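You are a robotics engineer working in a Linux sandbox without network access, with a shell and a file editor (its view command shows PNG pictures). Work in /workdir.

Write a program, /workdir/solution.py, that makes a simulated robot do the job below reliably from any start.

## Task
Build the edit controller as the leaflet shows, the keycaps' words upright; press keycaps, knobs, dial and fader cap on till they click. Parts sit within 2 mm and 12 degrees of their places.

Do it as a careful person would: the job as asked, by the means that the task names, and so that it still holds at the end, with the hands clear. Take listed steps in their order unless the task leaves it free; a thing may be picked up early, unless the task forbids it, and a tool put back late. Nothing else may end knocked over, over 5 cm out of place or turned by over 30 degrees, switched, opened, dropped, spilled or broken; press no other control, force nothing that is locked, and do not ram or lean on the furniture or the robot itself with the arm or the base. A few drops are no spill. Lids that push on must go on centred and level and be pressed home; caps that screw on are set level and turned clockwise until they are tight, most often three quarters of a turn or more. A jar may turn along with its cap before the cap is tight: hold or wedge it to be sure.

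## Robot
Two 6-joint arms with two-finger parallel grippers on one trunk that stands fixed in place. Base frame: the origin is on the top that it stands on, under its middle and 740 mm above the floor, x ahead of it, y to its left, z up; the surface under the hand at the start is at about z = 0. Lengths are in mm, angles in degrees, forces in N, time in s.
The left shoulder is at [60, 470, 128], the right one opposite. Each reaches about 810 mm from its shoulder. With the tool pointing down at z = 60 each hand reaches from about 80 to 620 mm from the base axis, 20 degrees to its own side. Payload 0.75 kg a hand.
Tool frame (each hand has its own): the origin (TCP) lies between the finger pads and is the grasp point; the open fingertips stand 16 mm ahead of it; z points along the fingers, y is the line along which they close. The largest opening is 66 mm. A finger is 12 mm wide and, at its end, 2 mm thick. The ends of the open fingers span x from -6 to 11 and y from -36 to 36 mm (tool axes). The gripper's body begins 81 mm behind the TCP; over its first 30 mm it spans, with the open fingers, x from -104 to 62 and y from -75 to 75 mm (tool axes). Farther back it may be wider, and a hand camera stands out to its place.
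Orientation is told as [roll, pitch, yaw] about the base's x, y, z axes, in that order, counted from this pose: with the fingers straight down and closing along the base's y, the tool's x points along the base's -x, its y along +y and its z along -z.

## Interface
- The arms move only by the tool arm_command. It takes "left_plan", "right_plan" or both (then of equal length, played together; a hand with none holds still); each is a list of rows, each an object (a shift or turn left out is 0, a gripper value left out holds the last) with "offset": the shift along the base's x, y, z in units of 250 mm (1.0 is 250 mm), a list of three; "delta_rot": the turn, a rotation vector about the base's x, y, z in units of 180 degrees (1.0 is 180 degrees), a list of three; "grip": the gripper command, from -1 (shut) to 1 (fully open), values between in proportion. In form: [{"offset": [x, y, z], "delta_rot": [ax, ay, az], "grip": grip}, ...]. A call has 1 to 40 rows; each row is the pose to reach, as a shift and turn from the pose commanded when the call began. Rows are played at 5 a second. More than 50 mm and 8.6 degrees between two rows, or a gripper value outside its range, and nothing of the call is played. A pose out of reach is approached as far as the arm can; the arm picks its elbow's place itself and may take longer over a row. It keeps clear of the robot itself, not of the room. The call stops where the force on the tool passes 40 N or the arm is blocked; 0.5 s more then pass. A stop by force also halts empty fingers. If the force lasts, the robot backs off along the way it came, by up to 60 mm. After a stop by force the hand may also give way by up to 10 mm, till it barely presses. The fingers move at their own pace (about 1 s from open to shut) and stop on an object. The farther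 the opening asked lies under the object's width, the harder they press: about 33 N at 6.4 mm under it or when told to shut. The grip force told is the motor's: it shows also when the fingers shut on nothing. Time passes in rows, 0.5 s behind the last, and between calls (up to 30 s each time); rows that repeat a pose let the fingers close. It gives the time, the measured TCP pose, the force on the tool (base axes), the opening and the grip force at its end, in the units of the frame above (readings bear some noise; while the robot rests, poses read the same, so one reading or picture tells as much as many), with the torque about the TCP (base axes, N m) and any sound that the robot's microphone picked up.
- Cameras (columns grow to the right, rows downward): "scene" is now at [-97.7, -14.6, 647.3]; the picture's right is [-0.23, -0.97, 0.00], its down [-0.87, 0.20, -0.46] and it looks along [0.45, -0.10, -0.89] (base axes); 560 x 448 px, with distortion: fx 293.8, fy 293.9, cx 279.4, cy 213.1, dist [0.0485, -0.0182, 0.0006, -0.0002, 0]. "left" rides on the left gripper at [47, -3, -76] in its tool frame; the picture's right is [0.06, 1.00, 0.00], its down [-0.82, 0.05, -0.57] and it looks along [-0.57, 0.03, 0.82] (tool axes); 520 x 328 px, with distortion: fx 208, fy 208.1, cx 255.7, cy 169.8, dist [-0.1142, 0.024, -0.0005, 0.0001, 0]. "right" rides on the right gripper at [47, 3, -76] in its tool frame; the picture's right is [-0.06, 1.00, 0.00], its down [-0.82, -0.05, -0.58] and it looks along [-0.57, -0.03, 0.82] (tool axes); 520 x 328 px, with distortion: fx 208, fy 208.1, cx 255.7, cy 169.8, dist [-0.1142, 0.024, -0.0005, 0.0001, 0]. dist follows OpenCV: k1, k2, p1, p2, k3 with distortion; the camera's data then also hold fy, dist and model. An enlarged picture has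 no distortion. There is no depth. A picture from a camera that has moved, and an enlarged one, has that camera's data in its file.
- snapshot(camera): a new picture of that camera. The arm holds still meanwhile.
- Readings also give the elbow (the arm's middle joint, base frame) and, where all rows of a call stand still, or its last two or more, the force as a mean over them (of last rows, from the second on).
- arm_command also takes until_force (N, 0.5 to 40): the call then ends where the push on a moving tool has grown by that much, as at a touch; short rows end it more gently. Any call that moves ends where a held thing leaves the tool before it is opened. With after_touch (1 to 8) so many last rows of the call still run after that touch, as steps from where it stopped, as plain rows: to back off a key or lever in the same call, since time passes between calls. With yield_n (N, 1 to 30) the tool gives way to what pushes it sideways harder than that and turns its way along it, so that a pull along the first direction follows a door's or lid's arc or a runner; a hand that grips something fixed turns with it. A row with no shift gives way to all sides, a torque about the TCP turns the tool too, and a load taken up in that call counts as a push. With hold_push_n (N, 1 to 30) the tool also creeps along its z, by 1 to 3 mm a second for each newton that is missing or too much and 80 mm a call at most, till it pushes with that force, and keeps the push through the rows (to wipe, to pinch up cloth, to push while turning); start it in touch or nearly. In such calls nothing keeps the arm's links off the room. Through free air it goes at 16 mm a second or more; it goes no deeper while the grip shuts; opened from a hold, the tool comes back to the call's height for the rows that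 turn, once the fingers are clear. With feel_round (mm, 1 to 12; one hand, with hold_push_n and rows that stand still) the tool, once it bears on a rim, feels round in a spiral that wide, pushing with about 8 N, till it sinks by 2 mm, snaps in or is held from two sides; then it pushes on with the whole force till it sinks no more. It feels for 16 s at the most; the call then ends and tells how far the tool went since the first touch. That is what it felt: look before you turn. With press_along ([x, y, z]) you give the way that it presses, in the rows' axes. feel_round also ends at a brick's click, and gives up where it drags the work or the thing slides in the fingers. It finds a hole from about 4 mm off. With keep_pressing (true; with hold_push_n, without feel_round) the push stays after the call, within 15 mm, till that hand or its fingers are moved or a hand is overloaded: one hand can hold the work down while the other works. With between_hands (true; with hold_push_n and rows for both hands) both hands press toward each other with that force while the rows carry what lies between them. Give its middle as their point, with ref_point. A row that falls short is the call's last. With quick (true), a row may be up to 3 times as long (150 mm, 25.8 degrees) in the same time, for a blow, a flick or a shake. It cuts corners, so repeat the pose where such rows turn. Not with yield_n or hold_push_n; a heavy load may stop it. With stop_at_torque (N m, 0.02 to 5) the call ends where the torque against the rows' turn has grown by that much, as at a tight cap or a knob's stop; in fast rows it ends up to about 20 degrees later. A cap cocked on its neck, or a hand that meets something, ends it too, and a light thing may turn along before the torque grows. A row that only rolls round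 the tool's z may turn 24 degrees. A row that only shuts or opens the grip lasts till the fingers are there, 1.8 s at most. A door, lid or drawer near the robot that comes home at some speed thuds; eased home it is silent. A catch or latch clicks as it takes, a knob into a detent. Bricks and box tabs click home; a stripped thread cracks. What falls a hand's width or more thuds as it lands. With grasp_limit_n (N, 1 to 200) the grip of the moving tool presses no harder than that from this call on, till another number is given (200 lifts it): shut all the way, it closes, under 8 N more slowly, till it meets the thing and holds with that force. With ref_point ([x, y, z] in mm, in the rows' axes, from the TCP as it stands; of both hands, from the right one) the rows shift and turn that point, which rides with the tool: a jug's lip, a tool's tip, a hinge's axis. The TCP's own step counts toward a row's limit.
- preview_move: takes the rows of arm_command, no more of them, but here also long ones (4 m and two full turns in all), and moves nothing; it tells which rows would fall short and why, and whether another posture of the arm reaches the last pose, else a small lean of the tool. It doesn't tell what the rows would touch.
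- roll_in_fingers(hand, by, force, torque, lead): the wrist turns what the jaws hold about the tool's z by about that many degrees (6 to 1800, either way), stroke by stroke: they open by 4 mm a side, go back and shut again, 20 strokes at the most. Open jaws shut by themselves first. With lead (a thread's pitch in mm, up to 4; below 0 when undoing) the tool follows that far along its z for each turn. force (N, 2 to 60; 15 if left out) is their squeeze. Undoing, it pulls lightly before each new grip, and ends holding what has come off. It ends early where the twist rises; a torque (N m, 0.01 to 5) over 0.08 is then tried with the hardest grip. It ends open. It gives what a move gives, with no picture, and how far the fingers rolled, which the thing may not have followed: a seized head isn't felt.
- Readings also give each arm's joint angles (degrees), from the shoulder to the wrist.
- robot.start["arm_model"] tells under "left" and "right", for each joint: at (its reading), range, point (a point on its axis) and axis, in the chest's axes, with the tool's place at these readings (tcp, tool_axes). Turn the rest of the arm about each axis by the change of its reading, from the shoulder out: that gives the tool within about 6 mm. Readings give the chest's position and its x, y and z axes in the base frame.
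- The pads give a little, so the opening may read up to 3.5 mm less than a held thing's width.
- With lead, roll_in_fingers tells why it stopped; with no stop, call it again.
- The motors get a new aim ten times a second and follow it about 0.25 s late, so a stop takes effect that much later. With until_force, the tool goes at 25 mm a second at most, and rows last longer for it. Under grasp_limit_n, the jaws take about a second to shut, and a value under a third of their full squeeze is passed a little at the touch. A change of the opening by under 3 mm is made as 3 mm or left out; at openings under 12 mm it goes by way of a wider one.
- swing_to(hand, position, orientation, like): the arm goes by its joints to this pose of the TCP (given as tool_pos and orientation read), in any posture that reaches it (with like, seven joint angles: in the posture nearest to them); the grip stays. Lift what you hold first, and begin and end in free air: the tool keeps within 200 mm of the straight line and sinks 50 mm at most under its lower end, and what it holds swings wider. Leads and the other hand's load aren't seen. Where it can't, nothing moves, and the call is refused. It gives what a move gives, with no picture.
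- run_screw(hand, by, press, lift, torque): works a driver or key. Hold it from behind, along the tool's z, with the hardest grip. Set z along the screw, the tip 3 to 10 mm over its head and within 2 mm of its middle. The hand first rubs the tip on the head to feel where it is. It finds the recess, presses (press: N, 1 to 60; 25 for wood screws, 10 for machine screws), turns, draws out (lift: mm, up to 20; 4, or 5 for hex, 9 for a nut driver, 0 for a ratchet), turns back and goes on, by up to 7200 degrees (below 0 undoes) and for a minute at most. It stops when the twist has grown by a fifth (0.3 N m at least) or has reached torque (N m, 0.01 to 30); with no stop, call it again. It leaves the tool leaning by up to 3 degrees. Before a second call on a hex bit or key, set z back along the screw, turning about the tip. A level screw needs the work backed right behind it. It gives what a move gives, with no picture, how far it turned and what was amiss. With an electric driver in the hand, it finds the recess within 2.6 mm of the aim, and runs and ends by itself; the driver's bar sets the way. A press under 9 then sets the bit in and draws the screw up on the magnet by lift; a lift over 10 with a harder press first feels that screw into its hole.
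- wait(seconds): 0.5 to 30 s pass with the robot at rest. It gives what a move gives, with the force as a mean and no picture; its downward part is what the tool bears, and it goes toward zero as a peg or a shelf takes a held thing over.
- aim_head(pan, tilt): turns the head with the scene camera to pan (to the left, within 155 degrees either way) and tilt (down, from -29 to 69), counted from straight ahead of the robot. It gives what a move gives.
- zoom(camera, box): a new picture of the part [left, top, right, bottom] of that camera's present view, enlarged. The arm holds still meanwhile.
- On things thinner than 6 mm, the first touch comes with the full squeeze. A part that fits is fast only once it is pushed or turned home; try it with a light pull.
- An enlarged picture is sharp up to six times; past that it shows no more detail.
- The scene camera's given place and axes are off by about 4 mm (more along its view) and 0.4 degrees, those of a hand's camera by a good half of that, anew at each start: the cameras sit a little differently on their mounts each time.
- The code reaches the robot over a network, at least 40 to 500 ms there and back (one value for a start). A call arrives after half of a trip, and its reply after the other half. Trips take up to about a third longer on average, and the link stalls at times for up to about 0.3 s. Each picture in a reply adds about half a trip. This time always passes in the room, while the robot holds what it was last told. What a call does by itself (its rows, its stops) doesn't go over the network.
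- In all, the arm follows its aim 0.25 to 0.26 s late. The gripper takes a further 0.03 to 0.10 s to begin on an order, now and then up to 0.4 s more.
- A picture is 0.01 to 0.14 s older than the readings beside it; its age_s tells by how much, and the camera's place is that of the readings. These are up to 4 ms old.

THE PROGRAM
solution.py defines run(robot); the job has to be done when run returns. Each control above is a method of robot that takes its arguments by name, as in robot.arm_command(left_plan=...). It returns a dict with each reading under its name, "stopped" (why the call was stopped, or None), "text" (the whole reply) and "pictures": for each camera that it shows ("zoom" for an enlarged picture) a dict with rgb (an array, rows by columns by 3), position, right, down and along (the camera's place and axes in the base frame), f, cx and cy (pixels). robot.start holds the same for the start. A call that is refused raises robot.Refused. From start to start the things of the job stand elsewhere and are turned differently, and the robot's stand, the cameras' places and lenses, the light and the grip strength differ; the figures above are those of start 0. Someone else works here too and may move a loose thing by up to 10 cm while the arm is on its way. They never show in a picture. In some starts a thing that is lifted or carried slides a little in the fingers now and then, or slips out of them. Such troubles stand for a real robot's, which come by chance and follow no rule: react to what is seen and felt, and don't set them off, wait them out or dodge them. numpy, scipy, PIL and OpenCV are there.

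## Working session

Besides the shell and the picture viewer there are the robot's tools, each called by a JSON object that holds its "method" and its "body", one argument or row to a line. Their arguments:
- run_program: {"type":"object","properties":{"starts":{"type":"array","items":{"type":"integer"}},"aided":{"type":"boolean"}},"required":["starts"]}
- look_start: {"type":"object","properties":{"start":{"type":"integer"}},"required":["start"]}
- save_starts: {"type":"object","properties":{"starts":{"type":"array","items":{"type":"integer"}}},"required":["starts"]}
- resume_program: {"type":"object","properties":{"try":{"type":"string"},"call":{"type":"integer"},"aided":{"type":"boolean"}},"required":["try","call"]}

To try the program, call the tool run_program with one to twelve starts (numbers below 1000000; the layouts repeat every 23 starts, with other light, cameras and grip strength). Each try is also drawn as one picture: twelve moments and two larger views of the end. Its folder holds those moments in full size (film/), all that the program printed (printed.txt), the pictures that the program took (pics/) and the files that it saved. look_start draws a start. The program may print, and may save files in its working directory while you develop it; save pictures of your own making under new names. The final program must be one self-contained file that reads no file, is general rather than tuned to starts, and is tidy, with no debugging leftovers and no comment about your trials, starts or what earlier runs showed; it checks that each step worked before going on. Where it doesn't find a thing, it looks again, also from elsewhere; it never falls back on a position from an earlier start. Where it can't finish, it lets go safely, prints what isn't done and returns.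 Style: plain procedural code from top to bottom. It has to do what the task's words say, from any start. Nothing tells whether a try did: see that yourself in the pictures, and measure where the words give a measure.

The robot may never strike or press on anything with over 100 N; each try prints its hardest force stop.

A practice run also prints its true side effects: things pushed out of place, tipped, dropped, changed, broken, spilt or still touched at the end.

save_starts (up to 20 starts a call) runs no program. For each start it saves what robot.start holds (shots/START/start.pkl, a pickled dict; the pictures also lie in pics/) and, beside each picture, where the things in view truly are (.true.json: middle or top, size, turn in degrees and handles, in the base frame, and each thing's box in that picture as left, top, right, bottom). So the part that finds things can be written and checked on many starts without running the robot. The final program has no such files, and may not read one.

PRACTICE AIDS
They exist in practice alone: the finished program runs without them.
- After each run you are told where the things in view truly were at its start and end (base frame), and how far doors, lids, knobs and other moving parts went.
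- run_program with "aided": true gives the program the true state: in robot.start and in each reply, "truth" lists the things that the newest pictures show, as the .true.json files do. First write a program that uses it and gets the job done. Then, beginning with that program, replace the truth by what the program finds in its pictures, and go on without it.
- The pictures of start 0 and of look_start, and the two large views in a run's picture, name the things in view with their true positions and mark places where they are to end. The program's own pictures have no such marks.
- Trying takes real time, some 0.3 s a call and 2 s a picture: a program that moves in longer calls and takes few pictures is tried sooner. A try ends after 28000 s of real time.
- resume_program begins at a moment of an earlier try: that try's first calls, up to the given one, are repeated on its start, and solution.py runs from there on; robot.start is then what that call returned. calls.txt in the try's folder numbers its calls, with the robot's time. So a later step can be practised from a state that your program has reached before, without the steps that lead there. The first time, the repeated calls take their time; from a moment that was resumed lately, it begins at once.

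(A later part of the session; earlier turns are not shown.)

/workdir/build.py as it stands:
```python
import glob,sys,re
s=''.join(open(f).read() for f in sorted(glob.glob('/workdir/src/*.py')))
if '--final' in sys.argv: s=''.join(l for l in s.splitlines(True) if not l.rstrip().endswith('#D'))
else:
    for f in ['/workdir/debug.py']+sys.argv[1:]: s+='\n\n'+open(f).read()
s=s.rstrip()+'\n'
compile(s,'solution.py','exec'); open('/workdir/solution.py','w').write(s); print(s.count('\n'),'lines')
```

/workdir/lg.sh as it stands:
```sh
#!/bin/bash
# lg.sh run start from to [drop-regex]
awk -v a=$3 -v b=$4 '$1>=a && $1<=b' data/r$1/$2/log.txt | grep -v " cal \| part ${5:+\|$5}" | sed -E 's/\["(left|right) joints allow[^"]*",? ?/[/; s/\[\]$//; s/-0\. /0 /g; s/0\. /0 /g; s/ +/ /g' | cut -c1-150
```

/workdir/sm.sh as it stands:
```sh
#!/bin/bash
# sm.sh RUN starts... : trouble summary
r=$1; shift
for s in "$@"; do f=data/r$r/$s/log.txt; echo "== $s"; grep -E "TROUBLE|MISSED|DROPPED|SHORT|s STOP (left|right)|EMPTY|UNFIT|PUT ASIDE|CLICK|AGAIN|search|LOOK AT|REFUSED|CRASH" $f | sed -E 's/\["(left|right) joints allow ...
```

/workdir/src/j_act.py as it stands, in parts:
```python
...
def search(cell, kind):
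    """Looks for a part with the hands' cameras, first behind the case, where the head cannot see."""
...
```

{"method": "resume_program", "body": {
  "try": "031_start2038",
  "call": 504
}}

```text
start 2038: the program ran to its end; ended at 1798 s after 495 calls; force stops 0; side effects: none; picture: runs/033_start2038/film.png
truly, at the start (base frame, mm): controller case middle [179.0, -58.0, 32.0], turned -93.0 degrees; key switch middle [150.0, 133.0, 9.0], turned 93.0 degrees; key switch middle [218.0, 176.0, 28.0], turned -29.0 degrees; key switch middle [245.0, 257.0, 28.0], turned -77.0 degrees; key switch middle [342.0, -111.0, 28.0], turned -75.0 degrees; key switch middle [262.0, 200.0, 28.0], turned 138.0 degrees; key switch middle [302.0, 245.0, 28.0], turned -153.0 degrees; shuttle ring middle [350.0, -250.0, 21.0], turned -90.0 degrees; keycap middle [332.0, -162.0, 22.0], turned -164.0 degrees; keycap middle [306.0, -47.0, 22.0], turned 104.0 degrees; keycap middle [217.0, -241.0, 22.0], turned 94.0 degrees; keycap middle [280.0, -300.0, 22.0], turned -136.0 degrees; keycap middle [273.0, -235.0, 22.0], turned -82.0 degrees; keycap middle [192.0, -327.0, 22.0], turned -13.0 degrees; jog dial middle [342.0, -340.0, 25.0], turned -90.0 degrees; encoder knob middle [318.0, 112.0, 24.0], turned 139.0 degrees
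truly, at the end (base frame, mm): controller case middle [172.0, -55.0, 31.0], turned -91.0 degrees; shuttle ring middle [146.0, -140.0, 38.0], turned -59.0 degrees; keycap middle [196.0, 44.0, 60.0], turned -91.0 degrees; keycap middle [195.0, 8.0, 59.0], turned -91.0 degrees; keycap middle [194.0, -28.0, 59.0], turned -91.0 degrees; keycap middle [145.0, 45.0, 51.0], turned -91.0 degrees; keycap middle [144.0, 9.0, 51.0], turned -91.0 degrees; keycap middle [143.0, -27.0, 51.0], turned -91.0 degrees; jog dial middle [145.0, -140.0, 49.0], turned -53.0 degrees; encoder knob middle [211.0, -164.0, 53.0], turned 167.0 degrees; encoder knob middle [212.0, -120.0, 53.0], turned 85.0 degrees; fader cap middle [177.0, -73.0, 47.0], turned 88.0 degrees; edit controller leaflet middle [556.0, -407.0, 133.0], turned -89.0 degrees
All parts are mounted.
482 1790s END 17
```

```bash
cd /workdir; mkdir -p data/r33; cp -r runs/033_start2038 data/r33/2038; ./lg.sh 33 2038 72 330 "closing\|faces\|CREEP\| case \|press \| hold \|closed in\|survey" | cut -c1-120 | head -48; python3 build.py
```

```text
73 1053s see STOP keycap 1.00 [0 -0.1 1.2 0 0 0.1]
76 1060s shut 23.20 24.00
82 1071s set on STOP keycap 0 [-1.7 -2.4 9. ] [-1.7 -2.1 9.1 -0.1 1.3 -0.2] [-1.2 5.2 8.9]
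87 1079s set on STOP keycap 1 [0.7 0.1 9. ] [0.8 0.6 9.5 -0.3 1.1 -0.2] [-1.4 1.7 10.1]
87 1079s COCKED STOP keycap
87 1079s TROUBLE True
102 1085s still switch 0.74
102 1085s PUT ASIDE STOP keycap 18
105 1104s set down [1.8 1.3 1.9] [0.4 0.9 0.9]
109 1109s see STOP keycap 1.00 [-0.8 -0.7 1.3 0 0 0 ]
109 1109s MOVE switch left 2.24 [148.7 5.3 52.5] 0.00 34.00 None
116 1124s shut 16.70 18.00
120 1127s UNFIT 0.25 89.12
120 1127s TROUBLE True
135 1134s still switch 0.76
135 1134s PUT ASIDE switch 24
139 1157s set down [2. -1.5 1.9] [0.3 -0.4 4.6]
143 1163s see switch 0.86 [-1.4 1.9 2.7 -0.2 -0.9 0.4]
143 1163s MOVE switch left 1.01 [122.3 140.2 29.7] 0.00 34.00 None
145 1168s see switch 0.85 [0.9 -0.6 0.1 0 0.3 -0.2]
147 1173s shut 16.70 18.00
153 1183s set on switch 0 [-0.8 1.8 8.4] [-0.7 1.9 8.7 0.7 0.4 -0.3] [-1.2 0.1 9. ]
158 1192s set on switch 1 [0.2 -0.3 3.6] [-0.1 -0.5 3.9 0.5 0.2 -0.3] [-0.7 -2.5 1.7]
164 1199s after switch 0.80 [0.1 0 0.1 1.3 0 0 ]
164 1199s MOVE STOP keycap right 0.15 [255.3 -255.4 37.3] 0.00 40.00 None
168 1209s see STOP keycap 1.00 [-0.1 0.4 -0.1 0 0 -0.1]
171 1216s shut 23.20 24.00
177 1226s set on STOP keycap 0 [0.3 -2.1 6.6] [0.3 -2. 6.4 -0.3 0.7 -0.1] [-1.8 -1.8 8. ]
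182 1235s set on STOP keycap 1 [-0.6 -1.8 6.9] [-0.7 -1.7 6.9 -0.2 0.9 0 ] [-1.3 2.5 7.6]
187 1243s set on STOP keycap 2 [-2. 1. 6.9] [-2.2 0.9 6.8 0 1.3 -0.1] [-0.4 3.4 7.3]
192 1252s set on STOP keycap 3 [1.1 -0.1 5.7] [1. 0.1 6.1 -0.2 1. -0.1] [-0.6 3.9 6.5]
197 1260s set on STOP keycap 4 [-2.6 0.9 7.3] [-2.4 0.7 7.5 0 1.5 -0.2] [0.4 7.7 9.5]
202 1268s set on STOP keycap 5 [0.7 -1.5 8. ] [1. -1.2 8. -0.1 1.3 -0.2] [-1.2 3. 6.9]
207 1276s set on STOP keycap 6 [-0.6 2.2 7.8] [-0.7 2. 8. -0.2 1.4 -0.1] [-1.3 4. 7.1]
215 1287s set on STOP keycap 7 [0.6 -2.1 6.5] [0.6 -1.7 6.6 -0.3 1.1 -0.1] [-1.5 0.5 6.1]
215 1287s COCKED STOP keycap
215 1287s TROUBLE True
230 1293s still switch 0.77
230 1293s PUT ASIDE STOP keycap 18
233 1312s set down [0.2 0.3 1.1] [1. 0.6 1. ]
237 1318s see STOP keycap 1.00 [0.4 -0.3 1.4 0 0 -0.3]
237 1318s MOVE switch left 2.23 [148.1 5.7 52.5] 0.00 34.00 None
243 1331s shut 16.70 18.00
252 1343s set on switch 0 [1.5 1.6 8.8] [1.4 1.6 9.1 0.2 -0.9 -0.1] [-1.1 -1.1 8.3]
260 1356s set on switch 1 [-0.6 -0.1 1.9] [-0.8 0 1.9 0.4 -0.8 0 ] [1.5 -4.8 3.5]
266 1366s after switch 0.77 [-0.4 0 0.4 0.2 -0.9 0 ]
266 1366s MOVE STOP keycap right 0.15 [253. -257.5 37.4] 0.00 40.00 None
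270 1375s see STOP keycap 1.00 [-0.1 -0.1 0 0 0 0 ]
1727 lines
```

{"method": "run_program", "body": {
  "starts": [2084,2088,2107,2111,2070,2071,2072,2075,2076,2077,2078,2080]
}}

```text
start 2084: the program ran to its end; ended at 1054 s after 626 calls; force stops 0; side effects: none; picture: runs/034_start2084/film.png
truly, at the start (base frame, mm): controller case middle [179.0, -58.0, 32.0], turned -93.0 degrees; key switch middle [150.0, 133.0, 9.0], turned 93.0 degrees; key switch middle [218.0, 176.0, 28.0], turned -29.0 degrees; key switch middle [245.0, 257.0, 28.0], turned -77.0 degrees; key switch middle [342.0, -111.0, 28.0], turned -75.0 degrees; key switch middle [262.0, 200.0, 28.0], turned 138.0 degrees; key switch middle [302.0, 245.0, 28.0], turned -153.0 degrees; shuttle ring middle [350.0, -250.0, 21.0], turned -90.0 degrees; keycap middle [332.0, -162.0, 22.0], turned -164.0 degrees; keycap middle [306.0, -47.0, 22.0], turned 104.0 degrees; keycap middle [217.0, -241.0, 22.0], turned 94.0 degrees; keycap middle [280.0, -300.0, 22.0], turned -136.0 degrees; keycap middle [273.0, -235.0, 22.0], turned -82.0 degrees; keycap middle [192.0, -327.0, 22.0], turned -13.0 degrees; jog dial middle [342.0, -340.0, 25.0], turned -90.0 degrees; encoder knob middle [318.0, 112.0, 24.0], turned 139.0 degrees
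truly, at the end (base frame, mm): controller case middle [174.0, -59.0, 31.0], turned -92.0 degrees; key switch middle [200.0, 4.0, 46.0], turned -92.0 degrees; key switch middle [150.0, 42.0, 38.0], turned -92.0 degrees; key switch middle [199.0, -32.0, 46.0], turned -92.0 degrees; key switch middle [149.0, 6.0, 38.0], turned 88.0 degrees; key switch middle [201.0, 40.0, 46.0], turned 178.0 degrees; shuttle ring middle [147.0, -143.0, 39.0], turned -34.0 degrees; keycap middle [199.0, 40.0, 60.0], turned -92.0 degrees; keycap middle [198.0, 4.0, 60.0], turned -92.0 degrees; keycap middle [197.0, -32.0, 60.0], turned -92.0 degrees; keycap middle [148.0, 42.0, 52.0], turned -92.0 degrees; keycap middle [147.0, 6.0, 52.0], turned -92.0 degrees; keycap middle [145.0, -30.0, 52.0], turned -92.0 degrees; jog dial middle [146.0, -143.0, 49.0], turned -38.0 degrees; encoder knob middle [211.0, -168.0, 53.0], turned 58.0 degrees; encoder knob middle [213.0, -124.0, 54.0], turned 90.0 degrees
All parts are mounted.
613 1048s END 17

start 2088: the program ran to its end; ended at 1081 s after 561 calls; force stops 0; side effects: none; picture: runs/034_start2088/film.png
truly, at the start (base frame, mm): controller case middle [200.0, -57.0, 34.0], turned -132.0 degrees; key switch middle [225.0, 159.0, 28.0], turned -98.0 degrees; key switch middle [226.0, 127.0, 28.0], turned 95.0 degrees; key switch middle [166.0, 121.0, 9.0], turned -112.0 degrees; key switch middle [273.0, 135.0, 28.0], turned -75.0 degrees; key switch middle [324.0, 143.0, 28.0], turned -66.0 degrees; key switch middle [286.0, 247.0, 28.0], turned -96.0 degrees; shuttle ring middle [350.0, -250.0, 21.0], turned -90.0 degrees; keycap middle [273.0, -295.0, 22.0], turned -99.0 degrees; keycap middle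 [215.0, -235.0, 22.0], turned -78.0 degrees; keycap middle [273.0, -355.0, 22.0], turned -85.0 degrees; keycap middle [169.0, -353.0, 12.0], turned -100.0 degrees; keycap middle [273.0, -235.0, 22.0], turned -82.0 degrees; keycap middle [215.0, -295.0, 22.0], turned -94.0 degrees; jog dial middle [345.0, -366.0, 25.0], turned 135.0 degrees; encoder knob middle [199.0, 198.0, 24.0], turned 131.0 degrees
truly, at the end (base frame, mm): controller case middle [195.0, -61.0, 34.0], turned -131.0 degrees; key switch middle [239.0, 31.0, 49.0], turned -41.0 degrees; key switch middle [231.0, -57.0, 48.0], turned 139.0 degrees; key switch middle [254.0, -30.0, 51.0], turned -41.0 degrees; key switch middle [278.0, -3.0, 53.0], turned -41.0 degrees; key switch middle [215.0, 4.0, 47.0], turned -131.0 degrees; shuttle ring middle [121.0, -112.0, 38.0], turned -70.0 degrees; keycap middle [276.0, -3.0, 67.0], turned -131.0 degrees; keycap middle [253.0, -30.0, 65.0], turned -131.0 degrees; keycap middle [229.0, -57.0, 62.0], turned -131.0 degrees; keycap middle [237.0, 31.0, 63.0], turned -131.0 degrees; keycap middle [214.0, 4.0, 61.0], turned -131.0 degrees; keycap middle [190.0, -23.0, 58.0], turned -131.0 degrees; jog dial middle [120.0, -111.0, 48.0], turned 174.0 degrees; encoder knob middle [184.0, -139.0, 49.0], turned 93.0 degrees; encoder knob middle [156.0, -172.0, 46.0], turned -136.0 degrees
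All parts are mounted.
548 1072s END 17

start 2107: the program ran to its end; ended at 995 s after 682 calls; force stops 0; side effects: none; picture: runs/034_start2107/film.png
truly, at the start (base frame, mm): controller case middle [179.0, -58.0, 32.0], turned -93.0 degrees; key switch middle [150.0, 133.0, 9.0], turned 93.0 degrees; key switch middle [218.0, 176.0, 28.0], turned -29.0 degrees; key switch middle [245.0, 257.0, 28.0], turned -77.0 degrees; key switch middle [342.0, -111.0, 28.0], turned -75.0 degrees; key switch middle [262.0, 200.0, 28.0], turned 138.0 degrees; key switch middle [302.0, 245.0, 28.0], turned -153.0 degrees; shuttle ring middle [350.0, -250.0, 21.0], turned -90.0 degrees; keycap middle [332.0, -162.0, 22.0], turned -164.0 degrees; keycap middle [306.0, -47.0, 22.0], turned 104.0 degrees; keycap middle [217.0, -241.0, 22.0], turned 94.0 degrees; keycap middle [280.0, -300.0, 22.0], turned -136.0 degrees; keycap middle [273.0, -235.0, 22.0], turned -82.0 degrees; keycap middle [192.0, -327.0, 22.0], turned -13.0 degrees; jog dial middle [342.0, -340.0, 25.0], turned -90.0 degrees; encoder knob middle [318.0, 112.0, 24.0], turned 139.0 degrees
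truly, at the end (base frame, mm): controller case middle [171.0, -65.0, 31.0], turned -92.0 degrees; key switch middle [198.0, 34.0, 46.0], turned 178.0 degrees; shuttle ring middle [144.0, -149.0, 38.0], turned -65.0 degrees; keycap middle [196.0, 34.0, 60.0], turned -92.0 degrees; keycap middle [195.0, -2.0, 59.0], turned -92.0 degrees; keycap middle [194.0, -38.0, 59.0], turned -93.0 degrees; keycap middle [145.0, 36.0, 52.0], turned -92.0 degrees; keycap middle [144.0, 0.0, 52.0], turned -92.0 degrees; keycap middle [142.0, -36.0, 51.0], turned -92.0 degrees; jog dial middle [143.0, -149.0, 48.0], turned -38.0 degrees; encoder knob middle [208.0, -174.0, 53.0], turned 25.0 degrees; encoder knob middle [210.0, -130.0, 53.0], turned 87.0 degrees; fader cap middle [176.0, -83.0, 47.0], turned -92.0 degrees; edit controller leaflet middle [556.0, -407.0, 133.0], turned -89.0 degrees
All parts are mounted.
669 994s END 17

start 2111: the program ran to its end; ended at 846 s after 576 calls; force stops 0; side effects: none; picture: runs/034_start2111/film.png
truly, at the start (base frame, mm): controller case middle [200.0, -57.0, 34.0], turned -132.0 degrees; key switch middle [225.0, 159.0, 28.0], turned -98.0 degrees; key switch middle [226.0, 127.0, 28.0], turned 95.0 degrees; key switch middle [166.0, 120.0, 9.0], turned -112.0 degrees; key switch middle [273.0, 135.0, 28.0], turned -75.0 degrees; key switch middle [324.0, 143.0, 28.0], turned -67.0 degrees; key switch middle [286.0, 247.0, 28.0], turned -96.0 degrees; shuttle ring middle [350.0, -250.0, 21.0], turned -90.0 degrees; keycap middle [273.0, -295.0, 22.0], turned -99.0 degrees; keycap middle [215.0, -235.0, 22.0], turned -78.0 degrees; keycap middle [273.0, -355.0, 22.0], turned -85.0 degrees;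 keycap middle [169.0, -353.0, 12.0], turned -100.0 degrees; keycap middle [273.0, -235.0, 22.0], turned -82.0 degrees; keycap middle [215.0, -295.0, 22.0], turned -94.0 degrees; jog dial middle [345.0, -366.0, 25.0], turned 135.0 degrees; encoder knob middle [199.0, 198.0, 24.0], turned 131.0 degrees
truly, at the end (base frame, mm): controller case middle [197.0, -58.0, 34.0], turned -132.0 degrees; key switch middle [257.0, -28.0, 50.0], turned -42.0 degrees; key switch middle [219.0, 7.0, 47.0], turned 138.0 degrees; key switch middle [281.0, -1.0, 53.0], turned -42.0 degrees; key switch middle [243.0, 34.0, 49.0], turned -42.0 degrees; key switch middle [234.0, -55.0, 48.0], turned -132.0 degrees; shuttle ring middle [123.0, -107.0, 39.0], turned -65.0 degrees; keycap middle [280.0, -1.0, 67.0], turned -132.0 degrees; keycap middle [256.0, -28.0, 65.0], turned -131.0 degrees; keycap middle [232.0, -55.0, 62.0], turned -131.0 degrees; keycap middle [241.0, 34.0, 63.0], turned -132.0 degrees; keycap middle [217.0, 7.0, 61.0], turned -132.0 degrees; keycap middle [194.0, -20.0, 59.0], turned -132.0 degrees; jog dial middle [122.0, -107.0, 49.0], turned 179.0 degrees; encoder knob middle [186.0, -135.0, 49.0], turned 114.0 degrees; encoder knob middle [157.0, -168.0, 47.0], turned -134.0 degrees
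All parts are mounted.
563 844s END 17

start 2070: the program ran to its end; ended at 1180 s after 599 calls; force stops 0; side effects: none; picture: runs/034_start2070/film.png
truly, at the start (base frame, mm): controller case middle [275.0, -50.0, 37.0], turned -90.0 degrees; key switch middle [150.0, 149.0, 9.0], turned 146.0 degrees; key switch middle [251.0, 252.0, 28.0], turned -30.0 degrees; key switch middle [198.0, 230.0, 28.0], turned 87.0 degrees; key switch middle [278.0, 152.0, 28.0], turned 41.0 degrees; key switch middle [250.0, 218.0, 28.0], turned -79.0 degrees; key switch middle [239.0, 149.0, 28.0], turned -160.0 degrees; shuttle ring middle [350.0, -250.0, 21.0], turned -90.0 degrees; keycap middle [291.0, -316.0, 22.0], turned -100.0 degrees; keycap middle [235.0, -299.0, 22.0], turned 94.0 degrees; keycap middle [247.0, -341.0, 22.0], turned -18.0 degrees; keycap middle [168.0, -359.0, 12.0], turned -14.0 degrees; keycap middle [273.0, -235.0, 22.0], turned -82.0 degrees; keycap middle [181.0, -285.0, 17.0], turned 122.0 degrees; jog dial middle [342.0, -340.0, 25.0], turned -90.0 degrees; encoder knob middle [170.0, -26.0, 11.0], turned -92.0 degrees
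truly, at the end (base frame, mm): controller case middle [275.0, -50.0, 37.0], turned -90.0 degrees; key switch middle [301.0, -22.0, 47.0], turned -90.0 degrees; key switch middle [249.0, 14.0, 47.0], turned 0.0 degrees; key switch middle [301.0, 14.0, 47.0], turned -90.0 degrees; key switch middle [249.0, 50.0, 47.0], turned 90.0 degrees; shuttle ring middle [252.0, -136.0, 48.0], turned -94.0 degrees; keycap middle [301.0, 50.0, 61.0], turned -90.0 degrees; keycap middle [301.0, 14.0, 61.0], turned -90.0 degrees; keycap middle [301.0, -22.0, 61.0], turned -90.0 degrees; keycap middle [249.0, 50.0, 61.0], turned -90.0 degrees; keycap middle [249.0, 14.0, 61.0], turned -90.0 degrees; keycap middle [249.0, -22.0, 61.0], turned -90.0 degrees; jog dial middle [253.0, -135.0, 58.0], turned -62.0 degrees; encoder knob middle [319.0, -158.0, 53.0], turned 163.0 degrees; encoder knob middle [319.0, -114.0, 53.0], turned -151.0 degrees; fader cap middle [283.0, -68.0, 52.0], turned 90.0 degrees
All parts are mounted.
586 1171s END 17

start 2071: the program ran to its end; ended at 797 s after 557 calls; force stops 0; side effects: none; picture: runs/034_start2071/film.png
truly, at the start (base frame, mm): controller case middle [275.0, -50.0, 37.0], turned -90.0 degrees; key switch middle [219.0, 115.0, 28.0], turned 30.0 degrees; key switch middle [216.0, 168.0, 28.0], turned 133.0 degrees; key switch middle [236.0, 251.0, 28.0], turned -57.0 degrees; key switch middle [264.0, 116.0, 28.0], turned -30.0 degrees; key switch middle [295.0, 185.0, 28.0], turned 9.0 degrees; key switch middle [302.0, 261.0, 28.0], turned -3.0 degrees; shuttle ring middle [350.0, -250.0, 21.0], turned -90.0 degrees; keycap middle [273.0, -295.0, 22.0], turned -99.0 degrees; keycap middle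 [171.0, -210.0, 12.0], turned -5.0 degrees; keycap middle [273.0, -355.0, 22.0], turned -85.0 degrees; keycap middle [215.0, -355.0, 22.0], turned -104.0 degrees; keycap middle [273.0, -251.0, 22.0], turned -176.0 degrees; keycap middle [194.0, -294.0, 22.0], turned -9.0 degrees; jog dial middle [342.0, -340.0, 25.0], turned -90.0 degrees; encoder knob middle [313.0, 126.0, 24.0], turned 133.0 degrees
truly, at the end (base frame, mm): controller case middle [275.0, -50.0, 37.0], turned -90.0 degrees; key switch middle [301.0, -22.0, 47.0], turned -90.0 degrees; key switch middle [249.0, -22.0, 47.0], turned 0.0 degrees; key switch middle [249.0, 50.0, 47.0], turned -90.0 degrees; shuttle ring middle [253.0, -136.0, 48.0], turned -83.0 degrees; keycap middle [301.0, 50.0, 61.0], turned -90.0 degrees; keycap middle [301.0, 14.0, 61.0], turned -90.0 degrees; keycap middle [301.0, -22.0, 61.0], turned -90.0 degrees; keycap middle [249.0, 50.0, 61.0], turned -90.0 degrees; keycap middle [249.0, 14.0, 61.0], turned -90.0 degrees; keycap middle [249.0, -22.0, 61.0], turned -87.0 degrees; jog dial middle [253.0, -135.0, 58.0], turned -94.0 degrees; encoder knob middle [319.0, -158.0, 53.0], turned 78.0 degrees; encoder knob middle [319.0, -114.0, 53.0], turned 114.0 degrees; fader cap middle [283.0, -68.0, 52.0], turned -90.0 degrees; edit controller leaflet middle [521.0, -397.0, 133.0], turned -90.0 degrees
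All parts are mounted.
544 796s END 17

start 2072: the program ran to its end; ended at 1036 s after 602 calls; force stops 0; side effects: none; picture: runs/034_start2072/film.png
truly, at the start (base frame, mm): controller case middle [275.0, -50.0, 37.0], turned -90.0 degrees; key switch middle [300.0, 208.0, 28.0], turned 1.0 degrees; key switch middle [167.0, 86.0, 9.0], turned -8.0 degrees; key switch middle [228.0, 120.0, 28.0], turned -21.0 degrees; key switch middle [273.0, 135.0, 28.0], turned -75.0 degrees; key switch middle [287.0, 173.0, 28.0], turned -47.0 degrees; key switch middle [266.0, 241.0, 28.0], turned -178.0 degrees; shuttle ring middle [350.0, -250.0, 21.0], turned -90.0 degrees; keycap middle [278.0, -314.0, 22.0], turned -87.0 degrees; keycap middle [191.0, -222.0, 22.0], turned -114.0 degrees; keycap middle [273.0, -355.0, 22.0], turned -85.0 degrees; keycap middle [173.0, -358.0, 12.0], turned 37.0 degrees; keycap middle [273.0, -235.0, 22.0], turned -82.0 degrees; keycap middle [229.0, -277.0, 22.0], turned -121.0 degrees; jog dial middle [342.0, -340.0, 25.0], turned -90.0 degrees; encoder knob middle [335.0, 135.0, 24.0], turned -90.0 degrees
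truly, at the end (base frame, mm): controller case middle [275.0, -49.0, 37.0], turned -90.0 degrees; key switch middle [249.0, 51.0, 47.0], turned -90.0 degrees; key switch middle [300.0, 51.0, 47.0], turned -90.0 degrees; key switch middle [248.0, 14.0, 47.0], turned -90.0 degrees; key switch middle [300.0, 14.0, 47.0], turned 180.0 degrees; shuttle ring middle [253.0, -135.0, 48.0], turned -88.0 degrees; keycap middle [300.0, 51.0, 61.0], turned -90.0 degrees; keycap middle [300.0, 14.0, 61.0], turned -90.0 degrees; keycap middle [300.0, -21.0, 61.0], turned -90.0 degrees; keycap middle [249.0, 51.0, 61.0], turned -91.0 degrees; keycap middle [248.0, 14.0, 61.0], turned -90.0 degrees; keycap middle [249.0, -21.0, 61.0], turned -90.0 degrees; jog dial middle [253.0, -134.0, 58.0], turned -89.0 degrees; encoder knob middle [319.0, -113.0, 53.0], turned -136.0 degrees; encoder knob middle [319.0, -157.0, 53.0], turned -172.0 degrees; fader cap middle [283.0, -67.0, 52.0], turned 90.0 degrees
All parts are mounted.
589 1032s END 17

start 2075: the program ran to its end; ended at 984 s after 590 calls; force stops 0; side effects: none; picture: runs/034_start2075/film.png
truly, at the start (base frame, mm): controller case middle [275.0, -50.0, 37.0], turned -90.0 degrees; key switch middle [215.0, 135.0, 28.0], turned -83.0 degrees; key switch middle [263.0, 181.0, 28.0], turned -23.0 degrees; key switch middle [150.0, 199.0, 9.0], turned -167.0 degrees; key switch middle [159.0, 62.0, 9.0], turned 15.0 degrees; key switch middle [271.0, 137.0, 28.0], turned 165.0 degrees; key switch middle [255.0, 219.0, 28.0], turned 80.0 degrees; shuttle ring middle [350.0, -250.0, 21.0], turned -90.0 degrees; keycap middle [273.0, -295.0, 22.0], turned -99.0 degrees; keycap middle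 [241.0, -367.0, 22.0], turned -71.0 degrees; keycap middle [289.0, -360.0, 22.0], turned -133.0 degrees; keycap middle [194.0, -348.0, 22.0], turned 66.0 degrees; keycap middle [273.0, -235.0, 22.0], turned -82.0 degrees; keycap middle [215.0, -295.0, 22.0], turned -94.0 degrees; jog dial middle [342.0, -340.0, 25.0], turned -90.0 degrees; encoder knob middle [337.0, 112.0, 24.0], turned -82.0 degrees
truly, at the end (base frame, mm): controller case middle [275.0, -50.0, 37.0], turned -90.0 degrees; key switch middle [249.0, 50.0, 47.0], turned -90.0 degrees; key switch middle [301.0, -22.0, 47.0], turned 0.0 degrees; key switch middle [301.0, 50.0, 47.0], turned 90.0 degrees; key switch middle [301.0, 14.0, 47.0], turned 90.0 degrees; shuttle ring middle [252.0, -136.0, 48.0], turned -85.0 degrees; keycap middle [301.0, 50.0, 61.0], turned -90.0 degrees; keycap middle [301.0, 14.0, 61.0], turned -90.0 degrees; keycap middle [301.0, -22.0, 61.0], turned -90.0 degrees; keycap middle [249.0, 50.0, 61.0], turned -90.0 degrees; keycap middle [249.0, 14.0, 61.0], turned -90.0 degrees; keycap middle [249.0, -22.0, 61.0], turned -90.0 degrees; jog dial middle [253.0, -135.0, 58.0], turned -93.0 degrees; encoder knob middle [319.0, -158.0, 53.0], turned -151.0 degrees; encoder knob middle [319.0, -114.0, 53.0], turned -150.0 degrees; fader cap middle [283.0, -68.0, 52.0], turned -90.0 degrees
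All parts are mounted.
577 979s END 17

start 2076: the program ran to its end; ended at 953 s after 531 calls; force stops 0; side effects: none; picture: runs/034_start2076/film.png
truly, at the start (base frame, mm): controller case middle [269.0, -62.0, 37.0], turned -74.0 degrees; key switch middle [231.0, 144.0, 28.0], turned -27.0 degrees; key switch middle [273.0, 223.0, 28.0], turned 166.0 degrees; key switch middle [227.0, 243.0, 28.0], turned 19.0 degrees; key switch middle [192.0, 126.0, 28.0], turned 32.0 degrees; key switch middle [161.0, 256.0, 9.0], turned -81.0 degrees; key switch middle [312.0, 255.0, 28.0], turned 118.0 degrees; shuttle ring middle [350.0, -250.0, 21.0], turned -90.0 degrees; keycap middle [260.0, -280.0, 22.0], turned -90.0 degrees; keycap middle [215.0, -235.0, 22.0], turned -78.0 degrees; keycap middle [273.0, -355.0, 22.0], turned -85.0 degrees; keycap middle [215.0, -355.0, 22.0], turned -104.0 degrees; keycap middle [273.0, -235.0, 22.0], turned -82.0 degrees; keycap middle [215.0, -295.0, 22.0], turned -94.0 degrees; jog dial middle [342.0, -340.0, 25.0], turned -90.0 degrees; encoder knob middle [316.0, 158.0, 24.0], turned 11.0 degrees
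truly, at the end (base frame, mm): controller case middle [269.0, -62.0, 37.0], turned -74.0 degrees; key switch middle [286.0, -28.0, 47.0], turned -74.0 degrees; key switch middle [216.0, 27.0, 47.0], turned 106.0 degrees; key switch middle [226.0, -8.0, 47.0], turned 16.0 degrees; key switch middle [276.0, 6.0, 47.0], turned 106.0 degrees; shuttle ring middle [270.0, -150.0, 48.0], turned -105.0 degrees; keycap middle [266.0, 41.0, 61.0], turned -74.0 degrees; keycap middle [276.0, 6.0, 61.0], turned -74.0 degrees; keycap middle [286.0, -28.0, 61.0], turned -74.0 degrees; keycap middle [216.0, 27.0, 61.0], turned -74.0 degrees; keycap middle [226.0, -8.0, 61.0], turned -74.0 degrees; keycap middle [236.0, -43.0, 61.0], turned -74.0 degrees; jog dial middle [271.0, -150.0, 58.0], turned -77.0 degrees; encoder knob middle [328.0, -112.0, 53.0], turned -17.0 degrees; encoder knob middle [340.0, -154.0, 53.0], turned 103.0 degrees; fader cap middle [281.0, -77.0, 52.0], turned 107.0 degrees
All parts are mounted.
518 946s END 17

start 2077: the program ran to its end; ended at 1044 s after 605 calls; force stops 0; side effects: none; picture: runs/034_start2077/film.png
truly, at the start (base frame, mm): controller case middle [225.0, 0.0, 37.0], turned -90.0 degrees; key switch middle [148.0, 156.0, 28.0], turned -135.0 degrees; key switch middle [92.0, 243.0, 9.0], turned -111.0 degrees; key switch middle [175.0, 230.0, 28.0], turned -117.0 degrees; key switch middle [202.0, 189.0, 28.0], turned 74.0 degrees; key switch middle [209.0, 299.0, 28.0], turned 180.0 degrees; key switch middle [249.0, 307.0, 28.0], turned -8.0 degrees; shuttle ring middle [300.0, -200.0, 21.0], turned -90.0 degrees; keycap middle [217.0, -229.0, 22.0], turned 173.0 degrees; keycap middle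 [165.0, -185.0, 22.0], turned -78.0 degrees; keycap middle [223.0, -305.0, 22.0], turned -85.0 degrees; keycap middle [165.0, -305.0, 22.0], turned -104.0 degrees; keycap middle [226.0, -160.0, 22.0], turned -34.0 degrees; keycap middle [119.0, -235.0, 12.0], turned -83.0 degrees; jog dial middle [292.0, -290.0, 25.0], turned -90.0 degrees; encoder knob middle [285.0, 185.0, 24.0], turned -90.0 degrees
truly, at the end (base frame, mm): controller case middle [225.0, 0.0, 37.0], turned -90.0 degrees; key switch middle [199.0, 64.0, 47.0], turned -180.0 degrees; key switch middle [251.0, 64.0, 47.0], turned -90.0 degrees; shuttle ring middle [202.0, -85.0, 48.0], turned -95.0 degrees; keycap middle [251.0, 100.0, 61.0], turned -91.0 degrees; keycap middle [251.0, 64.0, 61.0], turned -90.0 degrees; keycap middle [251.0, 28.0, 61.0], turned -90.0 degrees; keycap middle [199.0, 100.0, 61.0], turned -90.0 degrees; keycap middle [199.0, 64.0, 61.0], turned -90.0 degrees; keycap middle [199.0, 28.0, 61.0], turned -90.0 degrees; jog dial middle [203.0, -85.0, 58.0], turned -61.0 degrees; encoder knob middle [269.0, -108.0, 53.0], turned -58.0 degrees; encoder knob middle [269.0, -64.0, 53.0], turned -64.0 degrees; fader cap middle [233.0, -18.0, 52.0], turned 90.0 degrees; edit controller leaflet middle [480.0, -351.0, 133.0], turned -80.0 degrees
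All parts are mounted.
592 1038s END 17

start 2078: the program ran to its end; ended at 990 s after 541 calls; force stops 0; side effects: none; picture: runs/034_start2078/film.png
truly, at the start (base frame, mm): controller case middle [249.0, -67.0, 37.0], turned -90.0 degrees; key switch middle [280.0, 265.0, 28.0], turned 175.0 degrees; key switch middle [282.0, 199.0, 28.0], turned 133.0 degrees; key switch middle [206.0, 100.0, 28.0], turned 32.0 degrees; key switch middle [343.0, -130.0, 28.0], turned -176.0 degrees; key switch middle [313.0, 138.0, 28.0], turned 4.0 degrees; key switch middle [211.0, 194.0, 28.0], turned -138.0 degrees; shuttle ring middle [350.0, -250.0, 21.0], turned -90.0 degrees; keycap middle [282.0, -312.0, 22.0], turned -114.0 degrees; keycap middle [224.0, -359.0, 22.0], turned 3.0 degrees; keycap middle [273.0, -355.0, 22.0], turned -85.0 degrees; keycap middle [171.0, -348.0, 12.0], turned 86.0 degrees; keycap middle [273.0, -235.0, 22.0], turned -82.0 degrees; keycap middle [195.0, -311.0, 22.0], turned -169.0 degrees; jog dial middle [338.0, -356.0, 25.0], turned 26.0 degrees; encoder knob middle [349.0, 139.0, 24.0], turned -23.0 degrees
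truly, at the end (base frame, mm): controller case middle [249.0, -67.0, 37.0], turned -90.0 degrees; key switch middle [275.0, -39.0, 47.0], turned 0.0 degrees; key switch middle [223.0, -3.0, 47.0], turned 90.0 degrees; key switch middle [275.0, -3.0, 47.0], turned 0.0 degrees; key switch middle [224.0, 33.0, 47.0], turned 90.0 degrees; key switch middle [223.0, -39.0, 47.0], turned -90.0 degrees; key switch middle [275.0, 32.0, 47.0], turned 180.0 degrees; shuttle ring middle [226.0, -153.0, 48.0], turned -85.0 degrees; keycap middle [275.0, 32.0, 61.0], turned -90.0 degrees; keycap middle [275.0, -3.0, 61.0], turned -90.0 degrees; keycap middle [275.0, -39.0, 61.0], turned -91.0 degrees; keycap middle [224.0, 33.0, 61.0], turned -90.0 degrees; keycap middle [223.0, -3.0, 61.0], turned -91.0 degrees; keycap middle [223.0, -39.0, 61.0], turned -90.0 degrees; jog dial middle [226.0, -152.0, 58.0], turned 51.0 degrees; encoder knob middle [292.0, -131.0, 53.0], turned -56.0 degrees
All parts are mounted.
528 982s END 17

start 2080: the program ran to its end; ended at 1091 s after 648 calls; force stops 0; side effects: none; picture: runs/034_start2080/film.png
truly, at the start (base frame, mm): controller case middle [275.0, -50.0, 37.0], turned -90.0 degrees; key switch middle [241.0, 180.0, 28.0], turned 42.0 degrees; key switch middle [153.0, 60.0, 9.0], turned 126.0 degrees; key switch middle [215.0, 255.0, 28.0], turned -86.0 degrees; key switch middle [148.0, 202.0, 9.0], turned -93.0 degrees; key switch middle [281.0, 206.0, 28.0], turned -52.0 degrees; key switch middle [273.0, 255.0, 28.0], turned -80.0 degrees; shuttle ring middle [342.0, -243.0, 21.0], turned 28.0 degrees; keycap middle [273.0, -295.0, 22.0], turned -99.0 degrees; keycap middle [169.0,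 -221.0, 7.0], turned -85.0 degrees; keycap middle [273.0, -355.0, 22.0], turned -85.0 degrees; keycap middle [213.0, -343.0, 22.0], turned 22.0 degrees; keycap middle [273.0, -235.0, 22.0], turned -82.0 degrees; keycap middle [159.0, -261.0, 7.0], turned -9.0 degrees; jog dial middle [342.0, -340.0, 25.0], turned -90.0 degrees; encoder knob middle [335.0, 135.0, 24.0], turned -90.0 degrees
truly, at the end (base frame, mm): controller case middle [275.0, -50.0, 37.0], turned -90.0 degrees; key switch middle [301.0, 14.0, 47.0], turned 0.0 degrees; key switch middle [301.0, 50.0, 47.0], turned -90.0 degrees; key switch middle [249.0, 50.0, 47.0], turned -90.0 degrees; shuttle ring middle [253.0, -136.0, 48.0], turned 31.0 degrees; keycap middle [301.0, 50.0, 61.0], turned -90.0 degrees; keycap middle [301.0, 14.0, 61.0], turned -90.0 degrees; keycap middle [301.0, -22.0, 61.0], turned -90.0 degrees; keycap middle [249.0, 50.0, 61.0], turned -90.0 degrees; keycap middle [249.0, 14.0, 61.0], turned -88.0 degrees; keycap middle [249.0, -22.0, 61.0], turned -90.0 degrees; jog dial middle [253.0, -135.0, 58.0], turned -64.0 degrees; encoder knob middle [319.0, -158.0, 53.0], turned -150.0 degrees; encoder knob middle [319.0, -114.0, 53.0], turned 42.0 degrees; fader cap middle [283.0, -68.0, 52.0], turned -90.0 degrees; edit controller leaflet middle [576.0, -378.0, 133.0], turned -101.0 degrees
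All parts are mounted.
635 1086s END 17
```

```bash
cd /workdir; mkdir -p data/r34; S="2084 2088 2107 2111 2070 2071 2072 2075 2076 2077 2078 2080"; for s in $S; do cp -r runs/034_start$s data/r34/$s; done; sed -i 's/|REFUSED|CRASH/|REFUSED|CRASH|COCKED/' sm.sh; ./sm.sh 34 $S | sed -E 's/[0-9]+s //g' | cut -c1-520; cp -r src data/src_034; python3 - <<'EOF'
import glob,re,numpy as np
for r in (31,34):
    n=[]
    for f in glob.glob(f'/workdir/data/r{r}/*/log.txt'):
        for l in open(f):
            m=re.search(r'set on ([a-zA-Z ]+) (\d+) ',l)
            if m:
                if m.group(2)=='0': n.append(1)
                else: n[-1]+=1
    print(r,np.bincount(n))
EOF
```

```text
== 2084
273 PRESS AGAIN MARK keycap [0.8 -1.4];314 PRESS AGAIN OUT keycap [-1.4 -6. ];344 PRESS AGAIN BACK keycap [-2. -5.2];381 PRESS AGAIN STOP keycap [-1.6 -4.5];413 PRESS AGAIN PLAY keycap [-1.2 -5. ];541 PRESS AGAIN knob [1. -2.6];551 MISSED ; tries: 0101010000010100100010100 | hold 0.54 0.55 0.59 | case 0.75 0.76 0.76 | see 0.05 0.65 0.66 | after 0.68 0.71 | cal 8 8 | clicks 10
== 2088
 tries: 0000000000000120010120 | hold 0.56 0.57 0.59 | case 0.74 0.76 0.76 | see 0.69 0.69 0.70 | after 0.65 0.66 | cal 8 8 | clicks 10
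== 2107
242 PRESS AGAIN IN keycap [1.3 0.6];254 PRESS AGAIN IN keycap [-0.1 -0.8];266 PRESS AGAIN IN keycap [-0.3 -1.1];306 PRESS AGAIN MARK keycap [0.8 -8.3];356 PRESS AGAIN OUT keycap [0.6 -6.5];390 PRESS AGAIN BACK keycap [0.4 -7.1];426 PRESS AGAIN STOP keycap [2. -6.5];524 PRESS AGAIN knob [1. -6.4];581 PRESS AGAIN knob [2.2 -4.9];657 PRESS AGAIN jog dial [4.9 -5.6]; tries: 012001000010101230101001010101012 | hold 0.55 0.56 0.56 | case 0.76 0.77 0.77 | see 0.60 0.62 0.64 | after 0.64 0.71 | cal 8 8 | clicks 10
== 2111
187 MISSED ;408 STOP left stopped in row 5 (left hand): the held thing left the tool; the commanded pose is now the measured on;408 SHORT left [9. -20.4 12.7 -0. 7. -3.5] [-83.3 22.9 93.2 0. 61. -3.2] ['stopped in row 5 (left hand): the held t;408 DROPPED knob [160.3 127.3 128.2];408 TROUBLE False; tries: 000000001000001010100 | hold 0.58 0.64 0.66 | case 0.71 0.73 0.75 | see 0.13 0.65 0.65 | after 0.64 0.65 | cal 8 8 | clicks 10
== 2070
156 STOP left None [140.2 124.7 55. ] ["left hand out of reach, approached as far as the arm can: row 1 (row 1: the;156 SHORT left [-1.2 -0.9 -6.8 -1.3 7.7 1.2] [-87.8 26.5 101.5 22.8 80.8 28.3] ["left hand out of reach, approached;158 MISSED ;190 STOP right None [88.1 -119.2 28.6] ["right hand out of reach, approached as far as the arm can: row 2 (row 2: t;190 SHORT right [0.3 -1.5 7.9 0.1 -6.8 -0.2] [84.6 39.5 75.9 2.8 109.2 6.9] ["right hand out of reach, approached a; tries: 01000001001000000000 | hold 0.55 0.5
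== 2071
111 MISSED ; tries: 001200000001000010000 | hold 0.58 0.60 0.61 | case 0.71 0.71 0.72 | see 0.00 0.58 0.62 | after 0.66 0.68 | cal 7 7 | clicks 10
== 2072
83 MISSED ; tries: 000012010001200001010000 | hold 0.55 0.61 0.63 | case 0.73 0.73 0.74 | see 0.07 0.59 0.62 | after 0.66 0.67 | cal 7 8 | clicks 10
== 2075
 tries: 010010101230100001001001000 | hold 0.54 0.61 0.64 | case 0.71 0.75 0.76 | see 0.69 0.69 0.72 | after 0.63 0.64 | cal 7 8 | clicks 10
== 2076
 tries: 000010001000000120000 | hold 0.57 0.67 0.68 | case 0.77 0.77 0.77 | see 0.39 0.57 0.70 | after 0.64 0.67 | cal 7 8 | clicks 10
== 2077
373 STOP right stopped in row 14 (right hand): the held thing left the tool; the commanded pose is now the measured;373 SHORT right [7.1 -4.3 -5.4 -11.2 3. 15.4] [55.3 -1.7 142. 41.3 63.5 -136.3] ['stopped in row 14 (right hand): t;373 DROPPED PLAY keycap [73.7 -229.7 70.3];373 TROUBLE False; tries: 01000000010100000000 | hold 0.54 0.58 0.64 | case 0.73 0.74 0.74 | see 0.39 0.66 0.67 | after 0.62 0.66 | cal 8 8 | clicks 10
== 2078
 tries: 00010120000000000000 | hold 0.56 0.58 0.65 | case 0.73 0.74 0.75 | see 0.64 0.71 0.72 | after 0.64 0.65 | cal 7 8 | clicks 10
== 2080
236 MISSED ; tries: 010001000010012012000000 | hold 0.55 0.66 0.68 | case 0.75 0.75 0.75 | see 0.00 0.66 0.66 | after 0.68 0.69 | cal 7 7 | clicks 10
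31 [  0 115  78  10   1   1   1   0   0   0   0   0   0   1   4]
34 [  0 145  46  11   2]
```

```bash
cd /workdir; awk '$1>=150 && $1<=215' data/r34/2070/log.txt | grep -v " part \|faces\|still" | cut -c1-420; ./lg.sh 34 2107 228 310 "CREEP\| case \|closing\|faces" | cut -c1-110
```

```text
150 276s CREEP [0.3 -1.2 -0. ]
150 276s case 0.82 [-0.3 -0.1 -0.2 -0.1 0.  0. ]
151 276s after switch 0.80 [-0.1 0.2 0.8 0.7 0.5 0.2]
151 276s inspect switch left 1.66
153 280s CREEP [-0.5 -2. -0.6]
153 280s see switch 0.85 [0.8 3.3 -1.  1.8 0.9 0.6]
153 280s MOVE switch left 6.28 [152.1 143.4 21.1] 35.00 34.00 [130. 160.  0.]
155 284s CREEP [-0.2 -2. -0.5]
155 284s see switch 0.75 [-0.2 -1.8 3. -1.9 -0.7 -0.2]
156 286s STOP left None [140.2 124.7 55. ] ["left hand out of reach, approached as far as the arm can: row 1 (row 1: the arm would meet the robot's body; short by 7.0 mm and 0.0 degrees)", "left joints allow a turn about the tool's z of: [0.0, -200.0]"]
156 286s SHORT left [-1.2 -0.9 -6.8 -1.3 7.7 1.2] [-87.8 26.5 101.5 22.8 80.8 28.3] ["left hand out of reach, approached as far as the arm can: row 1 (row 1: the arm would meet the robot's body; short by 7.0 mm and 0.0 degrees)", "left joints allow a turn about the tool's z of: [0.0, -200.0]"]
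156 286s closing [10.3 16.7 -35. ] [0.2 3.8 -0.2]
156 286s closed in [-2.7 -0.9 40. ] [0.2 3.8 -0.2]
156 286s shut 33.80 18.00
158 290s MISSED 
174 298s survey 0.95 [281.8 -46.6 42.7 -0.  -0. -90. ] [296.6 -46.7 15.  0.  0.  -0. ]
174 298s inspect switch left 1.66
176 322s CREEP [-0.4 -1.8 -0.5]
176 322s see switch 0.85 [0.8 3.4 -0.8 1.8 1.3 1.1]
176 322s MOVE switch right 6.74 [154.9 147.7 25.3] -39.99 34.00 [85. -140.  0.]
181 335s see switch 0.82 [-0.7 -2.9 2.8 -1.8 -1. -1.1]
182 339s closing [1.4 1.3 1.1] [-0.8 -7.2 1.4]
183 341s closing [0.8 0.6 1.2] [-0.1 -6.5 1.1]
183 341s closed in [-1.5 -0.4 -0.4] [-0.1 -6.5 1.1]
184 343s shut 16.80 18.00
187 353s set down [0.6 2.6 1.8] [1. 0.9 7.7]
190 358s STOP right None [88.1 -119.2  28.6] ["right hand out of reach, approached as far as the arm can: row 2 (row 2: the arm would meet the robot's body; short by 5.0 mm and 0.0 degrees)", "right joints allow a turn about the tool's z of: [20.0, -20.0]"]
190 358s SHORT right [0.3 -1.5 7.9 0.1 -6.8 -0.2] [84.6 39.5 75.9  2.8 109.2  6.9] ["right hand out of reach, approached as far as the arm can: row 2 (row 2: the arm would meet the robot's body; short by 5.0 mm and 0.0 degrees)", "right joints allow a turn about the tool's z of: [20.0, -20.0]"]
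191 358s CREEP [-1. -1.3 0.2]
191 358s see switch 0.81 [0.3 0.8 1.2 -0.7 -0.1 0.2]
191 358s MOVE switch right 1.08 [86.5 -132.6  28.2] 0.00 34.00 None
195 364s CREEP [-1.3 -1. -0.5]
195 364s see switch 0.84 [-0.2 -0.8 0.3 0.2 0. -0.1]
196 368s closing [-0. -0.2 -0.3] [-0.2 0.2 1.5]
196 368s closed in [0.2 -0.  0.3] [-0.2 0.2 1.5]
197 369s shut 16.80 18.00
200 374s CREEP [-1.3 -1.4 -0.8]
200 374s hold switch 0.70 [-1.9 -1.4 0.1 0. -0.1 -0. ]
201 374s case 0.82 [0.1 0.1 0.7 0.2 -0.2 0. ]
203 380s CREEP [-1.1 -1.2 -0.1]
203 380s case 0.82 [0. 0.1 0. 0. 0. 0. ]
203 380s set on switch 0 [-0.5 -0.5 6.7] [-0.4 -0.5 6.7 0.9 -0.3 -0.1] [-0.6 -2.2 5.9]
205 383s CREEP [-1. -1.1 -0.1]
205 383s hold switch 0.72 [0. -0.  0.  0.  0.5 -0. ]
206 383s case 0.83 [-0. 0. -0. 0. -0. 0.]
209 391s CREEP [-1.2 -1.4 -0.3]
209 391s case 0.80 [0.2 0. -0.  0.  0.  0. ]
209 391s set on switch 1 [-0.3 -0.3 3. ] [-0.2 -0.5 3.  0.7 -0.2 -0.2] [1.1 2.9 2.7]
214 399s CREEP [-1.1 -1.2 0.2]
214 399s case 0.84 [-0. -0.  0.  0.1 0.  0.1]
215 399s after switch 0.84 [-0.3 -0.6 0.7 -0.1 0.2 -0.1]
215 399s MOVE IN keycap right 0.23 [298.9 -309.5  36.1] 0.00 40.00 [115. -5.  0.]
232 323s after IN keycap 0.86 [0.1 -0.1 1.5 0 0.1 -0.2]
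235 329s press 10 [0.6 -2.6 -1.1] [-0.2 5.1 11.3] 
236 331s press 14 [1.3 -1.7 -2. ] [-1. 0.7 13.3] 
237 332s press 18 [1.3 -1.7 -2.3] [-0.9 0.8 19.3] 
238 333s press 22 [1.4 -1.5 -2.2] [-2. 0.6 20.6] 
239 334s press 26 [1.3 0.1 -2.7] [-1.1 3.8 29.2] 
240 335s press 30 [1.3 0.6 -2.8] [-2.1 7.6 34.8] 
242 339s PRESS AGAIN IN keycap [1.3 0.6]
246 345s press 10 [-0.3 -3.2 -2.5] [1.3 5.4 11.9] 
247 346s press 14 [-0.1 -2.1 -2.7] [-0.9 3.3 16.5] 
248 347s press 18 [0 -2.1 -2.7] [-1.5 6.4 21. ] 
249 348s press 22 [-0.1 -2.2 -2.7] [-1.8 2.1 24.1] 
250 350s press 26 [-0.1 -1.1 -2.7] [-2.2 1.8 27.8] 
251 351s press 30 [-0.1 -0.7 -2.9] [-2. 7.2 35.3] 
252 352s press 32 [-0.1 -0.8 -2.9] [-2.4 9.2 38.5] 
254 356s PRESS AGAIN IN keycap [-0.1 -0.8]
258 362s press 10 [-0.7 -3.2 -1.3] [0.5 5.5 11.8] 
259 363s press 14 [-0.5 -2.7 -2.6] [-0.2 4.2 15.5] 
260 364s press 18 [-0.4 -3.1 -2.8] [-1.8 2.3 19.6] 
261 365s press 22 [-0.4 -2.8 -2.6] [-2. 3.7 23.8] 
262 366s press 26 [-0.4 -2.7 -2.6] [-1.6 6.7 29.1] 
263 367s press 30 [-0.4 -2.2 -2.9] [-2.2 5. 32.3] 
264 369s press 32 [-0.3 -1.1 -3.2] [-0.5 8.2 38.6] 
266 372s PRESS AGAIN IN keycap [-0.3 -1.1]
270 378s press 10 [2.1 1.3 -1.7] [0.9 4.9 12.7] 
271 379s press 14 [2. 2. -1.9] [-1.5 0.4 14.5] 
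272 381s press 18 [2.1 2. -2. ] [-1. 2.3 18.7] 
273 382s SOUND ['heard: snap'] ['heard']
273 382s press 22 [1.7 2.4 -3. ] [-0.9 3.3 23.7] ['heard: snap']
275 385s MOVE MARK keycap right 0.70 [304.6 -58.5 36. ] 0.00 40.00 None
278 391s see MARK keycap 0.99 [1.4 0.6 1.6 0 -0.1 -0.1]
279 393s closed in [0.2 -1.3 1. ] [1. 1.1 1.1]
280 394s shut 23.20 24.00
284 402s hold MARK keycap 0.94 [1.5 -1. -0.9 0 1.3 0 ]
287 408s set on MARK keycap 0 [0.2 -2.1 5.9] [0.2 -2.4 5.9 0.1 0.5 0 ] [-0.7 -0.9 6.3]
289 411s hold MARK keycap 0.97 [0 0 -0.2 0 -0.8 0 ]
292 416s set on MARK keycap 1 [1. -1.1 2.4] [0.9 -1.1 2.5 -0.1 0 0 ] [0.1 0.8 1.5]
298 423s after MARK keycap 0.98 [-0.2 -0.4 1.2 0 -0.4 0.3]
301 432s press 10 [0.9 -3.7 -1.3] [-1.6 -0.7 9.7] 
302 433s press 14 [1. -3.6 -2.1] [-0.4 0.8 13.2] 
304 434s press 18 [0.8 -8.3 -1.9] [-1.2 3.5 19.9] 
306 440s PRESS AGAIN MARK keycap [0.8 -8.3]
310 446s press 10 [-0.4 1.2 -1. ] [-1.2 4. 11.2] 
```

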